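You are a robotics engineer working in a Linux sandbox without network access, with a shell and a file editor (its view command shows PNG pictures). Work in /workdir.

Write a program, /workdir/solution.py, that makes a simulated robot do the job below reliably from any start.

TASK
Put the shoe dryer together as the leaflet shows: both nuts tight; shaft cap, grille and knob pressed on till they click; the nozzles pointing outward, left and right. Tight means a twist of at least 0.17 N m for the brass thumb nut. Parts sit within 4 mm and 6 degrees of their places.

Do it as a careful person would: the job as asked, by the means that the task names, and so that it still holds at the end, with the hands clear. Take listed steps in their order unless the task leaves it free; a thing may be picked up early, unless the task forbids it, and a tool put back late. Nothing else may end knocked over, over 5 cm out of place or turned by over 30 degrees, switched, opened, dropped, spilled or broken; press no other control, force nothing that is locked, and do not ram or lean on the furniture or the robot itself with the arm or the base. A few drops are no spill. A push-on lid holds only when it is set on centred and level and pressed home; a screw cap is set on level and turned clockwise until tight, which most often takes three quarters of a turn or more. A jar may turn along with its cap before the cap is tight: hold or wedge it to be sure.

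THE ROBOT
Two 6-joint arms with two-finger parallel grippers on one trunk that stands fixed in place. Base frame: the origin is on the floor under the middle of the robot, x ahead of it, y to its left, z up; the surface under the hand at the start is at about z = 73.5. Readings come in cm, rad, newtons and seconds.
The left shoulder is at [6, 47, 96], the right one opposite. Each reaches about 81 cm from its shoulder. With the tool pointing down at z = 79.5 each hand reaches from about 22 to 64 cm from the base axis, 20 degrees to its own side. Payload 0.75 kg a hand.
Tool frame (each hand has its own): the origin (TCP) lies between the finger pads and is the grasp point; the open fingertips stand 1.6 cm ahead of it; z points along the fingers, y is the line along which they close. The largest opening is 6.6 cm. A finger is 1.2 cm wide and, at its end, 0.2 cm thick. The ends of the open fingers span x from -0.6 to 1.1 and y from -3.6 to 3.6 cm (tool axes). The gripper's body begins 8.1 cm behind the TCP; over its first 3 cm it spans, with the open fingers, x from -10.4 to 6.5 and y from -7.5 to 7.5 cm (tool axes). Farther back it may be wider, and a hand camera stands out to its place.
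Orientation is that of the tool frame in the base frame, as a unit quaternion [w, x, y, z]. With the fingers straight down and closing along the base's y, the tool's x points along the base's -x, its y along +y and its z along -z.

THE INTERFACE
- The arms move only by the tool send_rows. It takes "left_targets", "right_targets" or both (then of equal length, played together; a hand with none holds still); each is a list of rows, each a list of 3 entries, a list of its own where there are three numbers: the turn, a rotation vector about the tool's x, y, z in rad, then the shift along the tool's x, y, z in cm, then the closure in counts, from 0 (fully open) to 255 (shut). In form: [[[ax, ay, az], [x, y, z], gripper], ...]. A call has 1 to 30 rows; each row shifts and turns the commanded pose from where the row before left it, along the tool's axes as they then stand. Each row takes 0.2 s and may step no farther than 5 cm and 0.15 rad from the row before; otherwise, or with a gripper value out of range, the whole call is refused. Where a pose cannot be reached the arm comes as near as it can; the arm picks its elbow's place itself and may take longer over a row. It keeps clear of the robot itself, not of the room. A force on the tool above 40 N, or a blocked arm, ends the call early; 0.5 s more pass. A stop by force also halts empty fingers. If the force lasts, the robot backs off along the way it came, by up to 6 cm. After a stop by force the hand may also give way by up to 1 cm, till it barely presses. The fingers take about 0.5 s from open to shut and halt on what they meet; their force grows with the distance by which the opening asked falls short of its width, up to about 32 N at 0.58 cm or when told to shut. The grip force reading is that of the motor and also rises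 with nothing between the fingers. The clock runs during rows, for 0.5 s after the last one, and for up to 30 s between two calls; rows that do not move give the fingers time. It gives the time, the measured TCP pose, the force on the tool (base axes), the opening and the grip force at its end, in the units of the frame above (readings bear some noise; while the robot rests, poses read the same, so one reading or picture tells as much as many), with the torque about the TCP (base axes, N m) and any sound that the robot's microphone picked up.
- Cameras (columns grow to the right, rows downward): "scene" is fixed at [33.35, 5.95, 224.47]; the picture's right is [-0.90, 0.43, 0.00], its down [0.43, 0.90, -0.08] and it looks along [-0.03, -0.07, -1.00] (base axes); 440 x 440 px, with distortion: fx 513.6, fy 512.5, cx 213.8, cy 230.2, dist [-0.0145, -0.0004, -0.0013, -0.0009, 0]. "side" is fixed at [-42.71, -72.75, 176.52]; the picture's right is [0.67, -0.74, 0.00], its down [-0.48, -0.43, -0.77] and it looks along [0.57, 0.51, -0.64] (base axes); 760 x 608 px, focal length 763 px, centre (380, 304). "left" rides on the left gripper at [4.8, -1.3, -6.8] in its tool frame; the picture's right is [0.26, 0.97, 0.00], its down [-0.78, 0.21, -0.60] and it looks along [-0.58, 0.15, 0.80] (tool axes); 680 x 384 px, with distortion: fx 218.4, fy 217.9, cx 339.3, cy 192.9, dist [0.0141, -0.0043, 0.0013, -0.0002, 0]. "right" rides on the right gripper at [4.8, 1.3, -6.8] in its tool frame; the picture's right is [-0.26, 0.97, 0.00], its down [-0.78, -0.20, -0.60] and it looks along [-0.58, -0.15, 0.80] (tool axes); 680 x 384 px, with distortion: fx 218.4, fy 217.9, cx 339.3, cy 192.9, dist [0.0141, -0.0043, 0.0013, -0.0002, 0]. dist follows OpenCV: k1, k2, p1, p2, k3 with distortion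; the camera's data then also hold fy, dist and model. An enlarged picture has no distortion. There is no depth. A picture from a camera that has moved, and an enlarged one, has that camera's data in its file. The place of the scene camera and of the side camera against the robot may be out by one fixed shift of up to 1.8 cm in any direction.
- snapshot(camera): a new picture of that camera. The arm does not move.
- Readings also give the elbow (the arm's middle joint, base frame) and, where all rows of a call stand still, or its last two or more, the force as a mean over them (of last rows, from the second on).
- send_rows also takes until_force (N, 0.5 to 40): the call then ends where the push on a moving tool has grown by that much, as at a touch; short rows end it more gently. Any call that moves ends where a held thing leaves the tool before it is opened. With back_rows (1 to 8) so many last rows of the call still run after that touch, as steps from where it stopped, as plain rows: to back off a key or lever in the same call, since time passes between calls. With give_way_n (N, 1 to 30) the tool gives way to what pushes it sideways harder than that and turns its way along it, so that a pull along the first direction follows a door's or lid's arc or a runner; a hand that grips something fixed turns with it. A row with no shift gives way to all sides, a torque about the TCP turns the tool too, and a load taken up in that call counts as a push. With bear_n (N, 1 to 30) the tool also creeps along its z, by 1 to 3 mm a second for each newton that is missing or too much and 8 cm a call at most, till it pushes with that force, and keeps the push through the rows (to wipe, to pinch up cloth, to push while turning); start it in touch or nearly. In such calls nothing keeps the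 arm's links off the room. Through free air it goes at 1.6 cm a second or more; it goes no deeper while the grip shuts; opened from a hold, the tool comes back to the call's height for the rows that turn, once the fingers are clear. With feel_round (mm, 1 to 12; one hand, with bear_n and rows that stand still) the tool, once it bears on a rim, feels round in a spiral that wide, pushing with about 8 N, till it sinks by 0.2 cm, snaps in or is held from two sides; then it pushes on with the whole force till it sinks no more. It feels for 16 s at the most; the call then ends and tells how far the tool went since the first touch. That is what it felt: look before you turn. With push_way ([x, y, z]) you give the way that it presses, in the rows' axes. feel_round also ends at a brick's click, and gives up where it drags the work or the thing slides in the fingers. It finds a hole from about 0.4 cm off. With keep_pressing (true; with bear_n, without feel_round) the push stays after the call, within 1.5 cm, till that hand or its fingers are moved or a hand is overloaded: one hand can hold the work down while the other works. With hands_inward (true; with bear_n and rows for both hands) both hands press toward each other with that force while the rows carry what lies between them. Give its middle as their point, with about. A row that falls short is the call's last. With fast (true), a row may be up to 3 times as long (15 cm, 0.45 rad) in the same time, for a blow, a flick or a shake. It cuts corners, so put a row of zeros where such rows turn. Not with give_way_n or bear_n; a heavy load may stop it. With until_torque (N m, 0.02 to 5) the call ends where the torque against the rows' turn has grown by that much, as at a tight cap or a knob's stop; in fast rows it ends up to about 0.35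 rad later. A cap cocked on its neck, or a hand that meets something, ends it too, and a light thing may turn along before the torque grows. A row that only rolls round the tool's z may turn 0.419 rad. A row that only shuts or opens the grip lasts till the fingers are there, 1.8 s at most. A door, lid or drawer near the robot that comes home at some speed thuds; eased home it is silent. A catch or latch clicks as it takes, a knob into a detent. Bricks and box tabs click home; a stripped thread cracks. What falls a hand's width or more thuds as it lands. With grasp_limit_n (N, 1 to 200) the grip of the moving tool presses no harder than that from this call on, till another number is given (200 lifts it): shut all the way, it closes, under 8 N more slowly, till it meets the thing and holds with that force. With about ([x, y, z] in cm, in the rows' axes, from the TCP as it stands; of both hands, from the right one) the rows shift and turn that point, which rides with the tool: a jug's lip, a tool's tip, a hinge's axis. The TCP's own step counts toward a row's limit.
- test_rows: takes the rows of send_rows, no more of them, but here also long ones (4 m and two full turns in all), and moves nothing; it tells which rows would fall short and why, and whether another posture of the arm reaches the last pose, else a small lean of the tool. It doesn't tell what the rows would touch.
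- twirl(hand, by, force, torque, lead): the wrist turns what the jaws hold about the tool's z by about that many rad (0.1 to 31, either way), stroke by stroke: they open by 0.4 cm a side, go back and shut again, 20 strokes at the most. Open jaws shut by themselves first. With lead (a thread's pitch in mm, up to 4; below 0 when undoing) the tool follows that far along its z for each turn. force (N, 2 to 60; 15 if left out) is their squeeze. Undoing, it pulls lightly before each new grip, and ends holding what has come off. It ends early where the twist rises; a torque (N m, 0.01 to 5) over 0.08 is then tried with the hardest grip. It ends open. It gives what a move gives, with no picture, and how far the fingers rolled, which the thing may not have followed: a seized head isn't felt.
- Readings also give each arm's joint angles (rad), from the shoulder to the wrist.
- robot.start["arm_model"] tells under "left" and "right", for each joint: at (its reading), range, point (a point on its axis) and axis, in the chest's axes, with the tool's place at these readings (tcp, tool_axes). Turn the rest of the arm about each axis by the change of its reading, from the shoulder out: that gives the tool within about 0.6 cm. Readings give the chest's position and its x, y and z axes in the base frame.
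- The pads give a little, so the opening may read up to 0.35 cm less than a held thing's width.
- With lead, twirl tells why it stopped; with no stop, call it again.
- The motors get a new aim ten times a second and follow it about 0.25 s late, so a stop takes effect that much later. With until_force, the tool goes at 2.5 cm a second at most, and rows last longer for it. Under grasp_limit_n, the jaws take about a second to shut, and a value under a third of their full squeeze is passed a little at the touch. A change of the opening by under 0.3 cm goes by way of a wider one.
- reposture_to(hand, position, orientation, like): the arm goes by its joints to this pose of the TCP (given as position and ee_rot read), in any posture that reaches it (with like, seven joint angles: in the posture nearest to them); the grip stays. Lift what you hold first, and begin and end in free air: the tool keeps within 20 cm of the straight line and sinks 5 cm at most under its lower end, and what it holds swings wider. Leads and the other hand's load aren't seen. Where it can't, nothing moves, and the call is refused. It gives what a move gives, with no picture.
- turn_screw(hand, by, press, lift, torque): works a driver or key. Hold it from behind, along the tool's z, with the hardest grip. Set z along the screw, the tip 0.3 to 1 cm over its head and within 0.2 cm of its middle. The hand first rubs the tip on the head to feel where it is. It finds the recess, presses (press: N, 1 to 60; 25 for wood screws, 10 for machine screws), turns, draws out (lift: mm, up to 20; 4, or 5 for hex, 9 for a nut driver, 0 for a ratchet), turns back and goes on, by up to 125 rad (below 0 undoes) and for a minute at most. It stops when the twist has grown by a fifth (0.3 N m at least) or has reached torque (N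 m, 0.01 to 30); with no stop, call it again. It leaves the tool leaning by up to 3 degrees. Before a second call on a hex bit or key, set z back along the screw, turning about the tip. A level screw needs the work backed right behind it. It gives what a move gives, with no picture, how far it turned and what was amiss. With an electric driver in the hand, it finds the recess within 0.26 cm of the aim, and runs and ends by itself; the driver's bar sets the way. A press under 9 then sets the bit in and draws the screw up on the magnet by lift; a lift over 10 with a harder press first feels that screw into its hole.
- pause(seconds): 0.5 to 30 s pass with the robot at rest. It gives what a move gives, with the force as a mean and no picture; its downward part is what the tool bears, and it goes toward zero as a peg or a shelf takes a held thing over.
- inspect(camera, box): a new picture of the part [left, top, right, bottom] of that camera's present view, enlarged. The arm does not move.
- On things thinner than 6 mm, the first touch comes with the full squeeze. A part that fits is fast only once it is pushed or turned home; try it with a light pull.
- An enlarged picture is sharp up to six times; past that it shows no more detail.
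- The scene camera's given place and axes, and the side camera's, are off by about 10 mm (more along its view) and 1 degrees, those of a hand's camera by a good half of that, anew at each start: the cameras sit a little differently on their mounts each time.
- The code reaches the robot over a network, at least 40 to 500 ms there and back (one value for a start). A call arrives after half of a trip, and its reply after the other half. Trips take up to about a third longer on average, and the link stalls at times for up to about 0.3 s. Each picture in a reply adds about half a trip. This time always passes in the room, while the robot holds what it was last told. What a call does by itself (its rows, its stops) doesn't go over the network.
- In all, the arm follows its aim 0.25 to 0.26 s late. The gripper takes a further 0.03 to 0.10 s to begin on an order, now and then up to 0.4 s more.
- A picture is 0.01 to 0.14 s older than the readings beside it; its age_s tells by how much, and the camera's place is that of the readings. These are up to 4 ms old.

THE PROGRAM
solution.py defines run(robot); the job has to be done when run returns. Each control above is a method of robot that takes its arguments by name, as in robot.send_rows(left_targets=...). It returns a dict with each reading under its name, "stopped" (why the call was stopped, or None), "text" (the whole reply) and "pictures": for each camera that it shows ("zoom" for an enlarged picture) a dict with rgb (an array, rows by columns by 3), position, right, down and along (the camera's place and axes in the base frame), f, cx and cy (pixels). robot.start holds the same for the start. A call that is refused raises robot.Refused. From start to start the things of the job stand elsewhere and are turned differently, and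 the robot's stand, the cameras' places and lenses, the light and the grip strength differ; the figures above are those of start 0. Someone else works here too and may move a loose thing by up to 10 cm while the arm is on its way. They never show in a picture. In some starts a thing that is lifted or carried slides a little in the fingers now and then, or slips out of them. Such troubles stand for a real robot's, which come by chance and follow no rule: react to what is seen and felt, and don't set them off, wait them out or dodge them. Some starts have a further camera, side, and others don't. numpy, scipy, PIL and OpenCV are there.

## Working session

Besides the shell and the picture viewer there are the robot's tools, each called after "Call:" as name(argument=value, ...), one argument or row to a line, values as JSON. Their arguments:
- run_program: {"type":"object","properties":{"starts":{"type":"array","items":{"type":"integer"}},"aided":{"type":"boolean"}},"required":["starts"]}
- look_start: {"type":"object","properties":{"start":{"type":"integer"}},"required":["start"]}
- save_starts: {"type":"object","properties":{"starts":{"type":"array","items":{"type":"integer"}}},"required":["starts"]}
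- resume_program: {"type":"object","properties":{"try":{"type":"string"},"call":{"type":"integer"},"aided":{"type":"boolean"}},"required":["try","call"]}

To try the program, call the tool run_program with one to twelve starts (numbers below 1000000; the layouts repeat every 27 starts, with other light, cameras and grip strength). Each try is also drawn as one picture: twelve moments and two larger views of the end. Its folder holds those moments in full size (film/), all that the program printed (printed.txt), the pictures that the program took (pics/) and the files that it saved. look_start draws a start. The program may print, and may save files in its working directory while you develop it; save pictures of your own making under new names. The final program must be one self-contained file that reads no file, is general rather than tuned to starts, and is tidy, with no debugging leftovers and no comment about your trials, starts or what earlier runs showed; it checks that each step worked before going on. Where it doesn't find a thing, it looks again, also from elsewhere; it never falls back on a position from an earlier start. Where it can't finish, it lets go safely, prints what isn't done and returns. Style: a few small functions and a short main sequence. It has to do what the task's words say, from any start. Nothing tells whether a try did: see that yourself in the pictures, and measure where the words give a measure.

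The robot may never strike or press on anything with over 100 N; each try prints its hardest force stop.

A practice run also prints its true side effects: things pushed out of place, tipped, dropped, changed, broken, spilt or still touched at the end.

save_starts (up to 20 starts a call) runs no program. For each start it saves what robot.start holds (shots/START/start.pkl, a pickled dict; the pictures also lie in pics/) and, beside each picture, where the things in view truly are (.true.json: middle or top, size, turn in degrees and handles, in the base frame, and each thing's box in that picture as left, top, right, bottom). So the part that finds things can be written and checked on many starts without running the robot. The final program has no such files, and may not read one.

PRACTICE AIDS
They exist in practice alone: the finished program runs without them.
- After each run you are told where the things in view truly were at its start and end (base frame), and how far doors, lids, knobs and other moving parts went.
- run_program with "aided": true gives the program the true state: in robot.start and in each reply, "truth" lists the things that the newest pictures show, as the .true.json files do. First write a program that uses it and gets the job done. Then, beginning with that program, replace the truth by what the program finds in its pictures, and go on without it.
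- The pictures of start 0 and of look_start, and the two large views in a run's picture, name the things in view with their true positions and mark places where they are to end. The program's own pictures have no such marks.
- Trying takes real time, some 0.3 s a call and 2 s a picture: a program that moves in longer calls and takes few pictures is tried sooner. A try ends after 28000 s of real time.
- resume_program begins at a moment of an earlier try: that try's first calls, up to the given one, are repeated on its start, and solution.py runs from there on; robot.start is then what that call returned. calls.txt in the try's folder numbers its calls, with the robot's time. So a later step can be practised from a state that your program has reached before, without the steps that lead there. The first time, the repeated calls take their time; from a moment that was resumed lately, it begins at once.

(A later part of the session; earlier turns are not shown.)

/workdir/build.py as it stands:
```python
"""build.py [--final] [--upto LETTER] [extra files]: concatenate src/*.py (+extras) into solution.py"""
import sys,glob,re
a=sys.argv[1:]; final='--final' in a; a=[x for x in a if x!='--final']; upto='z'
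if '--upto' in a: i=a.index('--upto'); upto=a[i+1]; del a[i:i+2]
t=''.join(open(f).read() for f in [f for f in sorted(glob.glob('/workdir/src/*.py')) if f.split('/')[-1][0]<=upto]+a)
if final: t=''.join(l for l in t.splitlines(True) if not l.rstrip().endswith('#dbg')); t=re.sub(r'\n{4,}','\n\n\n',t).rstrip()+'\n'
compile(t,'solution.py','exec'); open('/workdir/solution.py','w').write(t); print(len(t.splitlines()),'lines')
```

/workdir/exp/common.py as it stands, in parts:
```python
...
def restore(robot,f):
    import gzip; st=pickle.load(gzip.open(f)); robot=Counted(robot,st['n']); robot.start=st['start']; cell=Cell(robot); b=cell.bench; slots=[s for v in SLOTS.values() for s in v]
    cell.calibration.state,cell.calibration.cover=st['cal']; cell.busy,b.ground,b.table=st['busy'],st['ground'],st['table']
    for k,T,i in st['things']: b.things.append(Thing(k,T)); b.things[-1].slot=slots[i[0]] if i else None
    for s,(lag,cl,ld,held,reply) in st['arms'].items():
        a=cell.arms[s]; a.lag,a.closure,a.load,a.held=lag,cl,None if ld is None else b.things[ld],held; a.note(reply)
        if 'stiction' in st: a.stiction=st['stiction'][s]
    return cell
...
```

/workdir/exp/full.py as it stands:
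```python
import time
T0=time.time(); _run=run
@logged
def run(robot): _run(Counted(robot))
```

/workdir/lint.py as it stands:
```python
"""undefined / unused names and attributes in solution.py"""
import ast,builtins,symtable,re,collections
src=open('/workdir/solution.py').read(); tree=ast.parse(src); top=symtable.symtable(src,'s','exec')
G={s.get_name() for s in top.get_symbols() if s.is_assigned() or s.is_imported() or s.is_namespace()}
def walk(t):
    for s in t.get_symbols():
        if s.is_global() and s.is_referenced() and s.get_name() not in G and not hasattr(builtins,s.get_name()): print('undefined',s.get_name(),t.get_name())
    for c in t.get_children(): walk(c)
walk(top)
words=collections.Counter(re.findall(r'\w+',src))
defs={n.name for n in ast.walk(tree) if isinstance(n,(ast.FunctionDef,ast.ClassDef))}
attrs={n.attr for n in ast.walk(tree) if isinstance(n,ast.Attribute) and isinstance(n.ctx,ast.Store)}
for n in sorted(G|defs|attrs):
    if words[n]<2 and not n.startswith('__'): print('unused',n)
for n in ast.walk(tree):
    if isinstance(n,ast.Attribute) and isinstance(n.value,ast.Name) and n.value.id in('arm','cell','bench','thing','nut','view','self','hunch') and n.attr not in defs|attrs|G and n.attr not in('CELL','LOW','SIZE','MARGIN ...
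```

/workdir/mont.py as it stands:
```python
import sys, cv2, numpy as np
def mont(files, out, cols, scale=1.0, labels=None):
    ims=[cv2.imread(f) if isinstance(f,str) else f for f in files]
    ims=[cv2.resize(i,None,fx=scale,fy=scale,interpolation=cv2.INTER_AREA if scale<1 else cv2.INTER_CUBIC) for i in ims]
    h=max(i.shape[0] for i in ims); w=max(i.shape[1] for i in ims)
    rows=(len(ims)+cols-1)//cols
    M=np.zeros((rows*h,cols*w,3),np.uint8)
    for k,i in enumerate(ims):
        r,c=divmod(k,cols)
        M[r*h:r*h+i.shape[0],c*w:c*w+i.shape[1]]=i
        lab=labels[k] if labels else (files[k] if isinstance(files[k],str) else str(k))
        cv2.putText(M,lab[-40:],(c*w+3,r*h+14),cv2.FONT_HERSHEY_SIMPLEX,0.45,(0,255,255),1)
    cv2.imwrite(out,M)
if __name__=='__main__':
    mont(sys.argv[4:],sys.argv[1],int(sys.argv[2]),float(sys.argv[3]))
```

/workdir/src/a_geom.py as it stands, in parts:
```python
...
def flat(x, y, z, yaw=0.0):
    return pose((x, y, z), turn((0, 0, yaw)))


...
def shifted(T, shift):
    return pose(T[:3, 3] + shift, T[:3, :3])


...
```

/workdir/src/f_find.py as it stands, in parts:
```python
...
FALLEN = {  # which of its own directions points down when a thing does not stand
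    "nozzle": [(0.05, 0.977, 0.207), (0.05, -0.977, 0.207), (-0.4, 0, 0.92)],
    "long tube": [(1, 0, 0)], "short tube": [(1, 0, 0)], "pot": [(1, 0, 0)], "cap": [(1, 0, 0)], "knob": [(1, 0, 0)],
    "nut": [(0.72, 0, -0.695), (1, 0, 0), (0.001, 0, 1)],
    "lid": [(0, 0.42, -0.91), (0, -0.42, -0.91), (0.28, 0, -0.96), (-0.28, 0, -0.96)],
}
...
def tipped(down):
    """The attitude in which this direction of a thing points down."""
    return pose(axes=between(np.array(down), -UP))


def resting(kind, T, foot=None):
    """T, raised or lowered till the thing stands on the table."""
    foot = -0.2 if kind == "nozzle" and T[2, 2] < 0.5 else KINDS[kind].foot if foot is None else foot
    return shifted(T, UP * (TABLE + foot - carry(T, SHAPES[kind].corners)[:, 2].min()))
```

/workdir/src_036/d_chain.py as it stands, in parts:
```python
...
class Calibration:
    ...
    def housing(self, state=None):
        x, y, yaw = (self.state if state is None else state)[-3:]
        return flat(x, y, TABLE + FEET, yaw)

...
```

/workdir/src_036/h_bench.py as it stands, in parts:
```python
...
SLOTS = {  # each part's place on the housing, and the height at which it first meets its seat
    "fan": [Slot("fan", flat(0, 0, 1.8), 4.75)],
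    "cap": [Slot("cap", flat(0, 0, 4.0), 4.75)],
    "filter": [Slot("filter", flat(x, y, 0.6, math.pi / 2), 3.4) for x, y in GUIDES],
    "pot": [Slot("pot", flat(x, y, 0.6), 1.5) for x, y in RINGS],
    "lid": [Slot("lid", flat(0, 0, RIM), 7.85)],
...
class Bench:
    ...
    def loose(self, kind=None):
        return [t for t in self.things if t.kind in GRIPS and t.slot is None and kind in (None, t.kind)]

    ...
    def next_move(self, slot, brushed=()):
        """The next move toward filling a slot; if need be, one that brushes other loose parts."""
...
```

```bash
cd /workdir && cat dev.py | head -40; cat src/i_cell.py
```

```text
import sys,pickle,glob,time,os
sys.path.insert(0,'/workdir')
from mont import mont
PAR={}
def P(n,v): return PAR.setdefault(n,v)
for f in sorted(glob.glob('/workdir/src/[a-y]_*.py')): exec(compile(open(f).read(),f,'exec'))
np.set_printoptions(precision=2,suppress=True,linewidth=200)
def quat(q): return Rotation.from_quat([q[1],q[2],q[3],q[0]]).as_matrix()
def campose(p):
    u,_,v=np.linalg.svd(np.c_[p['right'],p['down'],p['along']]); return pose(p['position'],u@v)
def load(f): return pickle.load(open(f,'rb'))
def overlay(view,shape,T,col=(0,255,0),im=None,gamma=0.7):
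    if im is None: im=(255*(view.rgb[:,:,::-1]/255.)**gamma).astype('u1').copy()
    rows=view.visible(shape,T,3000)
    if len(rows):
        _,at,n=view.project(rows,T); d,s=view.nearest_edges(at,n,rows[:,6],3)
        for a,dd,ss in zip(at,d,s): cv2.circle(im,tuple(np.round(a*4).astype(int)),3,col if abs(dd)<1.5 and ss>.25 else (0,0,255),-1,cv2.LINE_AA,2)
    return im
def merge(tiles,k=3):
    f=tiles[0]['f']; n=440*k
    cx=max(t['cx'] for t in tiles); cy=max(t['cy'] for t in tiles); rgb=np.zeros((n,n,3),'u1')
    for t in tiles:
        s=f/t['f']; M=np.array([[s,0,cx-s*t['cx']],[0,s,cy-s*t['cy']]])
        cv2.warpAffine(t['rgb'],M,(n,n),rgb,cv2.INTER_LINEAR,cv2.BORDER_TRANSPARENT)
    return dict(tiles[0],rgb=rgb,f=f,cx=cx,cy=cy)
import json
def pic(f):
    p=json.load(open(f[:-4]+'.json')); p={k:(np.array(v) if isinstance(v,list) else v) for k,v in p.items()}; p['rgb']=cv2.imread(f)[:,:,::-1]; return p
def survey(s): return load(glob.glob(f'/workdir/runs/*_start{s}/survey.pkl')[0])
NAMES={'dryer housing':'housing','dryer lid':'lid','yellow fan wheel':'fan','red shaft cap':'cap','blue filter':'filter','green charcoal pot':'pot','long air tube':'long tube','short air tube':'short tube','orange nozzle':'nozzle'}
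def truths(tr):
    out={}
    for t in tr:
        if t['name'] not in NAMES: continue
        k=NAMES[t['name']]; T=flat(*t['centre'][:2],t['foot_top_z'][0],t.get('yaw',0)*DEG)
        if k=='nozzle' and t.get('tilt',0)<5: T=T@pose((-1.4,0,0))
        out[(k,)+tuple(np.round(t['centre'],0))]=(k,T,t)
    return list(out.values())
def scene_view(s):
    d=survey(s); m=merge(d['tiles']); V=View(m,campose(m)); tr=truths(d['truth'])


# ---------------------------------------------------------------- looking round and getting about

ON_TABLE = doubt((3, 3, 0.05), (0.1, 0.1, 6))


def mosaic(robot, name):
    """A fixed camera's view at three times its size, put together from enlarged parts."""
    height, width = robot.start["pictures"][name]["rgb"].shape[:2]
    w, h = width // 3 + 2, height // 3 + 2
    tiles = [robot.inspect(camera=name, box=[u, v, u + w, v + h])["pictures"]["zoom"]
             for u in (0, (width - w) // 2, width - w) for v in (0, (height - h) // 2, height - h)]
    whole = dict(tiles[0], rgb=np.zeros((3 * height, 3 * width, 3), np.uint8), f=3 * robot.start["pictures"][name]["f"])
    whole["cx"], whole["cy"] = (tiles[0][c] * whole["f"] / tiles[0]["f"] for c in ("cx", "cy"))
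    for tile in tiles:
        k = whole["f"] / tile["f"]
        place = np.array([[k, 0, whole["cx"] - k * tile["cx"]], [0, k, whole["cy"] - k * tile["cy"]]])
        cv2.warpAffine(tile["rgb"], place, (3 * width, 3 * height), whole["rgb"], cv2.INTER_LINEAR, cv2.BORDER_TRANSPARENT)
    return whole


def gazes(target, distances):
    """Tool poses that point at a place from above."""
    return np.array([pose(target, about_z(way * DEG) @ about_y(lean * DEG) @ about_z(spin * DEG) @ DOWNWARD) @ pose((0, 0, -far))
                     for far in distances for lean in (0, 15, 30, 45) for way in range(0, 360 if lean else 1, 30)
                     for spin in range(0, 360, 30)])


class Cell:
    """The robot at its bench."""

    def __init__(self, robot):
        self.robot, self.calibration = robot, Calibration(robot.start)
        self.bench, self.busy, self.edge = Bench(self.calibration.chains), None, None
        self.arms = {side: Arm(robot, side, self.calibration, self.bench) for side in SIDES}

    def rest_pose(self, arm):
        """A pose aside, or farther back where the arm would hide much of the table from the scene camera."""
        eye, table = self.calibration.mounts["scene"][:3, 3], table_grid(3, (20, 70), (-51, 52)).reshape(-1, 3)
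        near, far = (pose((x, math.copysign(y, arm.chain.shoulder[1]), 106), DOWNWARD) for x, y in ((24, 66), (2, 80)))
        hidden = [np.any([hull.hides(table, eye) for hull in arm.hulls(arm.chain.joints(T))], 0).mean() for T in (near, far)]
        return far if hidden[0] > hidden[1] + 0.015 else near

    def use(self, side):
        """Hand out one arm, with the other out of its way; with no side, both are."""
        if self.busy not in (None, side):
            self.travel(self.arms[self.busy], self.rest_pose(self.arms[self.busy]))
        self.busy = side
        return self.arms.get(side)

    def rising(self, arm, T, height):
        """Joint angles from T upward, drawn in where the arm's reach ends."""
        path = []
        for rise in np.arange(2, height + 1, 2):
            P = raised(T, rise)
            wrist = arm.chain.wrist(P)
            if wrist[2] > 48:
                break
            most = math.sqrt(max(58.5, norm(arm.chain.wrist(T))) ** 2 - wrist[2] ** 2)
            path.append(arm.joints_for(shifted(P, np.r_[wrist[:2] * min(0, most / norm(wrist[:2]) - 1), 0])))
        return path

    def travel(self, arm, T):
        """Go to T up, across and down, by the roomiest way."""
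        terrain = self.bench.terrain(arm.load)
        points = hand_points(round(arm.width, 1))
        if arm.load:
            points = np.r_[points, carry(arm.held, np.r_[arm.load.shape.corners, arm.load.shape.edges[::6, :3]])]

        def risk(path, spare):
            if not path:
                return 0
            tools = np.array([arm.tool(q) for q in path])
            room = terrain.clearance(carry_all(tools, points) - spare * UP)
            room[terrain.clearance(arm.chain.forearm(tools)) < 2.6] = -1
            return np.where(room < 0, 50, 1 / (room + 0.2) - 0.26).sum() + 0.03 * len(path)

        ups, downs = ([[q] + self.rising(arm, P, h) for h in (0, 4, 8, 12, 18, 24)]
                      for q, P in ((arm.q, arm.tool()), (arm.joints_for(T), T)))
        ups, downs = ([(risk(path[1:], 0), path) for path in paths] for paths in (ups, downs))
        ways = []
        for (up_risk, up), (down_risk, down) in itertools.product(ups, downs):
            across = steps_between(up[-1], down[-1], STRIDE)
            ways.append((up_risk + down_risk + risk(up[-1:] + across, 2.5), up[1:] + across + down[-2::-1]))
        cost, path = min(ways, key=lambda way: way[0])
        print("  travel", arm.side, T[:3, 3], "risk", round(cost, 1), len(path))  #dbg
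        stopped = arm.follow(path)
        if stopped:
            raise Trouble(f"the {arm.side} arm was stopped: {stopped}")

    def screened(self, view, *without):
        """The view, knowing what else stands in it."""
        view.blockers = view.blockers + [hull for t in self.bench.things if t not in without for hull in t.hulls()]
        return view

    def shift_housing(self, T):
        """Take T as the housing's pose; what is fitted goes with it."""
        change = T @ inv(self.bench.housing.T)
        for thing in self.bench.things:
            if thing.slot or thing.kind == "housing":
                thing.T = change @ thing.T

    def landmark(self, view):
        """The shape that the housing shows by now, and the view to see it in."""
        lid = [thing for thing in self.bench.all("lid") if thing.slot]
        return SHAPES["closed housing" if lid else "housing"], self.screened(view, self.bench.housing, *lid)

    def fit_housing(self, view, T, reach, unsure):
        """The housing's pose in a view: near T or, failing that, up to reach cm away."""
        shape, view = self.landmark(view)
        fit = locate(shape, [view], T, unsure, 1.0)
        if fit.score < 0.5 and reach:
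            steps, yaws = np.arange(-reach, reach + 0.1, 0.4), np.arange(-reach, reach + 0.1) * 2.5 * DEG
            guesses = distinct(view.best_slides(shape, T, (steps, steps, 0), yaws), 6)
            fits = [refine(shape, [view], S, S, unsure) for _, S in guesses]
            fit = max([fit] + fits, key=lambda f: f.score * (f.count > 0.6 * fit.count) + 0.04 * (f is fit))
        print("  housing", round(fit.score, 2), fit.count, offset(fit.T, T)[:3], offset(fit.T, T)[3:] / DEG)  #dbg
        show(view, (shape, fit.T))  #dbg
        return fit

    def sight_housing(self, arm, reach):
        """Improve the calibration and the housing's place from the hand camera's view; tell how
        far off the housing was: not at all where too little of it shows, endlessly where it is gone."""
        view, T = arm.look(), self.bench.housing.T
        fit = self.fit_housing(view, T, reach, doubt(0.7, 1) if self.calibration.settled else doubt(3, 5))
        if fit.count < 100 or fit.score < 0.35:
            return np.inf if fit.count > 200 else 0.0
        self.calibration.see_housing(arm.side, arm.q, view, fit)
        self.shift_housing(self.calibration.housing())
        arm.note(arm.reply)
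        return norm(offset(fit.T, T) * (1, 1, 1, 10, 10, 10))

    def study_housing(self, side):
        """Look at the whole housing in postures that differ widely, till two views agree."""
        arm, offs = self.use(side), []
        for _ in range(6):
            tools = gazes(carry(self.bench.housing.T, (0, 0, 4)), (20, 25))
            spins = arm.chain.joints(tools)[:, 5]
            cost = efforts(arm.chain, raised(tools, -6), self.bench.terrain(arm.load), OPEN)
            cost += arm.chain.strain(tools) + 0.5 * abs(spins - arm.q[5])
            cost += sum(3 * np.exp(-((spins - spin) / 0.9) ** 2) for spin, _ in offs)
            self.travel(arm, tools[cost.argmin()])
            offs.append((arm.q[5], self.sight_housing(arm, 12)))
            if len(offs) > 1 and 0 < offs[-1][1] < 0.8:
                return
        raise Trouble(f"the {side} hand's camera does not find the housing")

    def keep_sight(self, arm):
        """Tell whether the housing is where it was; if not, go and find it anew."""
        steady = self.sight_housing(arm, 3) < 1.2
        if not steady:
            self.study_housing(arm.side)
        return steady

    def overview(self):
        """The scene camera's view, with the arms out of it."""
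        self.use(None)
        blockers = PLATFORM.hulls + [hull for arm in self.arms.values() for hull in arm.hulls(arm.q)]
        view = Survey(mosaic(self.robot, "scene"), self.calibration.camera("scene"), blockers)
        view.edge = self.edge = self.edge or view.table_edge()
        view.ghosts = self.bench.ghosts
        view.dump = dict(rgb=view.rgb, f=view.f, cx=view.centre[0], cy=view.centre[1])  #dbg
        return view

    def calibrate(self):
        """Find the housing, and tune the cameras and both arms on it."""
        self.calibration.forget()
        self.bench.things = []
        for arm in self.arms.values():
            for least, spin in (0.75, 30), (0.7, -60), (0.6, 30):
                if arm.find_fingers(least):
                    break
                arm.swing(arm.tool() @ flat(0, 0, 0, spin * DEG))
        view = self.overview()
        T = next(iter(view.take("housing", 1)), None)
        if T is None:
            T = self.search("housing").T
        self.calibration.doubt_housing(0, 0, T)
        view.blockers = []
        self.calibration.see_housing("scene", None, view, refine(SHAPES["housing"], [view], T, T, doubt(1, 1)))
        self.bench.things = [Thing("housing", T)]
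        for side in reversed(SIDES):
            self.study_housing(side)
        self.calibration.settled = True

    def follow_housing(self, view):
        """Find the housing again from above, by its lid if it has swung round; tell whether it has moved."""
        T = self.bench.housing.T
        fits = [self.fit_housing(view, T, 12, ON_TABLE)]
        if fits[0].score < 0.35 and self.bench.fitted(SLOTS["lid"][0]):
            high = copy.deepcopy(view)
            high.level = FEET + RIM
            fits += [self.fit_housing(view, flat(*lid[:2, 3], T[2, 3], yaw_of(lid)), 3, ON_TABLE)
                     for lid in high.take("lid", 1, (T[:3, 3], 20))]
        fit = max(fits, key=lambda fit: fit.score)
        change = offset(fit.T, T)
        moved = fit.score > 0.25 and (norm(change[:2]) > 0.8 or abs(change[5]) > 2 * DEG)
        if moved:
            self.calibration.doubt_housing(1.0, 2 * DEG, fit.T)
            self.shift_housing(self.calibration.housing())
        return moved

    def take_stock(self, afresh=False):
        """Find the loose things that have left their places, or all afresh; tell whether the housing is where it was."""
        bench, view = self.bench, self.overview()
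        former = [thing for thing in bench.loose() if not bench.aloft(thing)]
        bench.things = [thing for thing in bench.things if thing not in former]
        moved = self.follow_housing(view)
        view.claim([hull for thing in bench.things if thing.kind not in ("rack", "stand") for hull in thing.hulls()])
        stayed = [thing for thing in former if not (afresh or thing.kind == "lid" or view.belies(thing))]
        view.claim([hull for thing in stayed for hull in thing.hulls()])
        bench.things += stayed
        for kind in list(KINDS)[1:]:
            if bench.missing(kind):
                bench.things += [Thing(kind, T) for T in view.take(kind, bench.missing(kind))]
            if kind == "lid":
                view.claim_backdrop()
        for thing in sorted(former, key=lambda t: view.free(carry(t.T, t.shape.body)).mean()):
            if bench.missing(thing.kind) and all(norm(thing.middle() - t.middle()) > 2.5 for t in bench.all(thing.kind)):
                bench.things.append(thing)
        bench.furnish()
        audit(self, view)  #dbg
        view.claim([hull for thing in bench.things for hull in thing.hulls()])
        bench.ground, bench.table = view.clutter(bench.grid)
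        return not moved

    def start(self):
        """Take the arms aside, calibrate on a housing that stays put meanwhile, and find the parts."""
        for arm in self.arms.values():
            arm.swing(raised(arm.tool(), 6))
            arm.swing(self.rest_pose(arm))
        for _ in range(3):
            self.calibrate()
            if self.take_stock():
                break

    def approach(self, tools, width, *without):
        """Bring a hand, opened this wide, a little over the handiest of these poses; tell the arm and that pose."""
        terrain = self.bench.terrain(*without)
        costs = {side: efforts(arm.chain, tools, terrain, width) + arm.chain.strain(raised(tools, 3))
                 + 0.5 * (side != self.busy) for side, arm in self.arms.items()}
        side = min(costs, key=lambda side: costs[side].min())
        if costs[side].min() == np.inf:
            raise Trouble("no hand gets to the place")
        arm, tool = self.use(side), tools[costs[side].argmin()]
        arm.closure = closure_for(width)
        self.travel(arm, raised(tool, 3))
        return arm, tool

    def peer(self, place, distances):
        """Bring a hand's camera over a place; tell the arm."""
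        return self.approach(gazes(place - 3 * UP, distances) @ pose((distances[0] / 5, 0, 0)), OPEN)[0]

    def scan(self, arm, kind, near, level=0.0, least=0.0):
        """Look for one more thing of this kind in the hand camera's view, at a level over the table."""
        view = self.screened(arm.look(kind=Survey), *[t for t in self.bench.things if level and t.kind in ("housing", "lid")])
        view.claim(view.blockers)
        view.edge, view.level, view.least = self.edge, level, least
        view.ghosts, view.strays = self.bench.ghosts, self.bench.strays
        found = [Thing(kind, T) for T in view.take(kind, 1, near)]
        for thing in found:
            rest = resting(kind, thing.T, level or None)
            thing.T = view.grounded(kind, thing.T, rest) if rest[2, 3] > thing.T[2, 3] else thing.T
        show(view, *[(t.shape, t.T) for t in found])  #dbg
        self.bench.things += found
        self.bench.furnish()
        return found

    def find_lid(self):
        """Find a lid that may have come down on other things: roughly from above, then from close by."""
        above, shape, guesses = self.overview(), SHAPES["lid"], []
        above.level = 3
        for T in above.take("lid", 1):
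            self.bench.things.append(Thing("lid", raised(T, 3)))
            view = self.peer(T[:3, 3] + 3 * UP, (20, 24, 28)).look(kind=Survey)
            lid, view.level = self.bench.things.pop(), above.level
            for roll, pitch, foot in itertools.product(range(-30, 31, 10), range(-24, 25, 6), (0, 2, 4, 6.2, 8)):
                attitude = pose(axes=about_z(yaw_of(T)) @ turn(np.array([roll, pitch, 0]) * DEG))
                guesses += view.best_shifts(shape, above.grounded("lid", T, resting("lid", attitude, foot)), 2.0, 1)
            fits = [refine(shape, [view], S, S, doubt(2, 8)) for _, S in distinct(guesses, 40)]
            fit = view.facing("lid", max(fits, key=lambda fit: fit.score * min(1, fit.count / 300), default=Fit(T)))
            print("  LID", round(fit.score, 2), fit.count, fit.T[:3, 3], fit.T[:3, 2], yaw_of(fit.T) / DEG, "rough", T[:3, 3])  #dbg
            show(view, (shape, fit.T))  #dbg
            if fit.score > 0.35:
                lid.T = fit.T
                self.bench.things.append(lid)

    def search(self, kind):
        """Go over the whole table with the hands' cameras for a thing that the fixed one does not show.
        Only a second round, from other places, makes do with a faint likeness."""
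        spots = [(32, 0), (34, -26), (34, -50), (56, -42), (56, -16), (56, 10), (56, 36), (34, 46), (34, 24)]
        for (least, shift), spot in itertools.product([(0.5, 0), (0, -3)], spots):
            place = np.r_[np.add(spot, shift), TABLE]
            for thing in self.scan(self.peer(place, (18, 24, 30)), kind, (place, 24), least=least):
                return thing
        raise Trouble(f"no {kind} is to be seen")
```

```bash
cd /workdir && cat > q6.py <<'E'
from dev import *
exec(open('exp/common.py').read())
class R:
    start=None; Refused=Exception
import sys
rng=np.random.default_rng(1)
for f in sorted(glob.glob('runs/036_start*/st_survey.pkl'))[:int(sys.argv[1])]:
    cell=restore(R(),f); b=cell.bench
    # everything up to the lid fitted
    for k in ('fan','cap','filter','pot','lid'):
        for s,t in zip(SLOTS[k],b.loose(k)): t.slot=s; t.T=b.housing.T@s.place
    nuts=b.loose('nut'); 
    if len(nuts)<2: continue
    nuts[1].slot=SLOTS['nut'][1]; nuts[1].T=b.housing.T@SLOTS['nut'][1].place
    nut=nuts[0]; p0=nut.T[:3,3].copy()
    for down in FALLEN['nut']:
        nut.T=resting('nut',shifted(flat(0,0,0,rng.uniform(0,6.28))@tipped(down),p0),0); b.failed=[]
        out=[]
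        for i in range(6):
            t=time.time(); m=b.next_move(SLOTS['nut'][0])
            if m.cost==np.inf: out.append('NONE'); break
            out.append('%s %.0f z%.1f%s'%(m.side[0],m.cost,m.goal[2,2],' SLOT' if m.slot else '')+('' if m.thing is nut else '('+m.thing.kind+')'))
            if m.slot is SLOTS['nut'][0]: break
            m.thing.T=m.goal
        print(f[9:18],p0[:2],down,out,flush=True)
E
python q6.py 12
```

```text
start103/ [ 26.19 -46.7 ] (0.72, 0, -0.695) ['r 6 z1.0 SLOT']
start103/ [ 26.19 -46.7 ] (1, 0, 0) ['r 18 z0.0', 'r 6 z1.0 SLOT']
start103/ [ 26.19 -46.7 ] (0.001, 0, 1) ['r 18 z0.0', 'l 7 z1.0 SLOT']
start182/ [ 31.74 -27.14] (0.72, 0, -0.695) ['r 4 z1.0 SLOT']
start182/ [ 31.74 -27.14] (1, 0, 0) ['r 11 z0.0', 'r 5 z1.0 SLOT']
start182/ [ 31.74 -27.14] (0.001, 0, 1) ['r 17 z0.0', 'r 7 z1.0 SLOT']
start217/ [32.53  6.31] (0.72, 0, -0.695) ['r 4 z1.0 SLOT']
start217/ [32.53  6.31] (1, 0, 0) ['l 11 z0.7', 'r 4 z1.0 SLOT']
start217/ [32.53  6.31] (0.001, 0, 1) ['l 15 z0.0', 'r 7 z1.0 SLOT']
start219/ [34.95  1.63] (0.72, 0, -0.695) ['r 4 z1.0 SLOT']
start219/ [34.95  1.63] (1, 0, 0) ['r 5 z1.0 SLOT']
start219/ [34.95  1.63] (0.001, 0, 1) ['l 14 z0.0', 'l 5 z1.0 SLOT']
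start225/ [ 24.26 -30.18] (0.72, 0, -0.695) ['r 5 z1.0 SLOT']
start225/ [ 24.26 -30.18] (1, 0, 0) ['r 16 z0.7', 'r 3 z1.0 SLOT']
start225/ [ 24.26 -30.18] (0.001, 0, 1) ['r 17 z0.0', 'l 5 z1.0 SLOT']
start229/ [27.54  2.4 ] (0.72, 0, -0.695) ['l 4 z1.0 SLOT']
start229/ [27.54  2.4 ] (1, 0, 0) ['l 11 z0.7', 'l 3 z1.0 SLOT']
start229/ [27.54  2.4 ] (0.001, 0, 1) ['l 17 z0.0', 'l 5 z1.0 SLOT']
start230/ [ 32.52 -17.24] (0.72, 0, -0.695) ['r 4 z1.0 SLOT']
start230/ [ 32.52 -17.24] (1, 0, 0) ['r 6 z1.0 SLOT']
start230/ [ 32.52 -17.24] (0.001, 0, 1) ['l 18 z0.0', 'r 7 z1.0 SLOT']
start232/ [35.14  5.77] (0.72, 0, -0.695) ['l 3 z1.0 SLOT']
start232/ [35.14  5.77] (1, 0, 0) ['l 6 z1.0 SLOT']
start232/ [35.14  5.77] (0.001, 0, 1) ['l 14 z0.0', 'l 5 z1.0 SLOT']
start235/ [56.18 -3.66] (0.72, 0, -0.695) ['NONE']
start235/ [56.18 -3.66] (1, 0, 0) ['r 4 z1.0(short tube)', 'r 8 z1.0 SLOT']
start235/ [56.18 -3.66] (0.001, 0, 1) ['r 20 z0.0', 'r 5 z1.0 SLOT']
start241/ [ 39.07 -11.75] (0.72, 0, -0.695) ['r 4 z1.0 SLOT']
start241/ [ 39.07 -11.75] (1, 0, 0) ['r 11 z0.0', 'r 5 z1.0 SLOT']
start241/ [ 39.07 -11.75] (0.001, 0, 1) ['l 15 z0.0', 'r 6 z1.0 SLOT']
start242/ [ 30.88 -29.  ] (0.72, 0, -0.695) ['r 4 z1.0 SLOT']
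start242/ [ 30.88 -29.  ] (1, 0, 0) ['r 6 z1.0 SLOT']
start242/ [ 30.88 -29.  ] (0.001, 0, 1) ['r 19 z0.0', 'r 6 z1.0 SLOT']
```

```bash
cd /workdir && python build.py exp/common.py exp/full.py && python lint.py; cp -r src src_039; nproc; df -h /workdir | tail -1
```

```text
2700 lines
unused START
unused brief
unused restore
2
/dev/vda        252G  9.0G   73G  12% /
```

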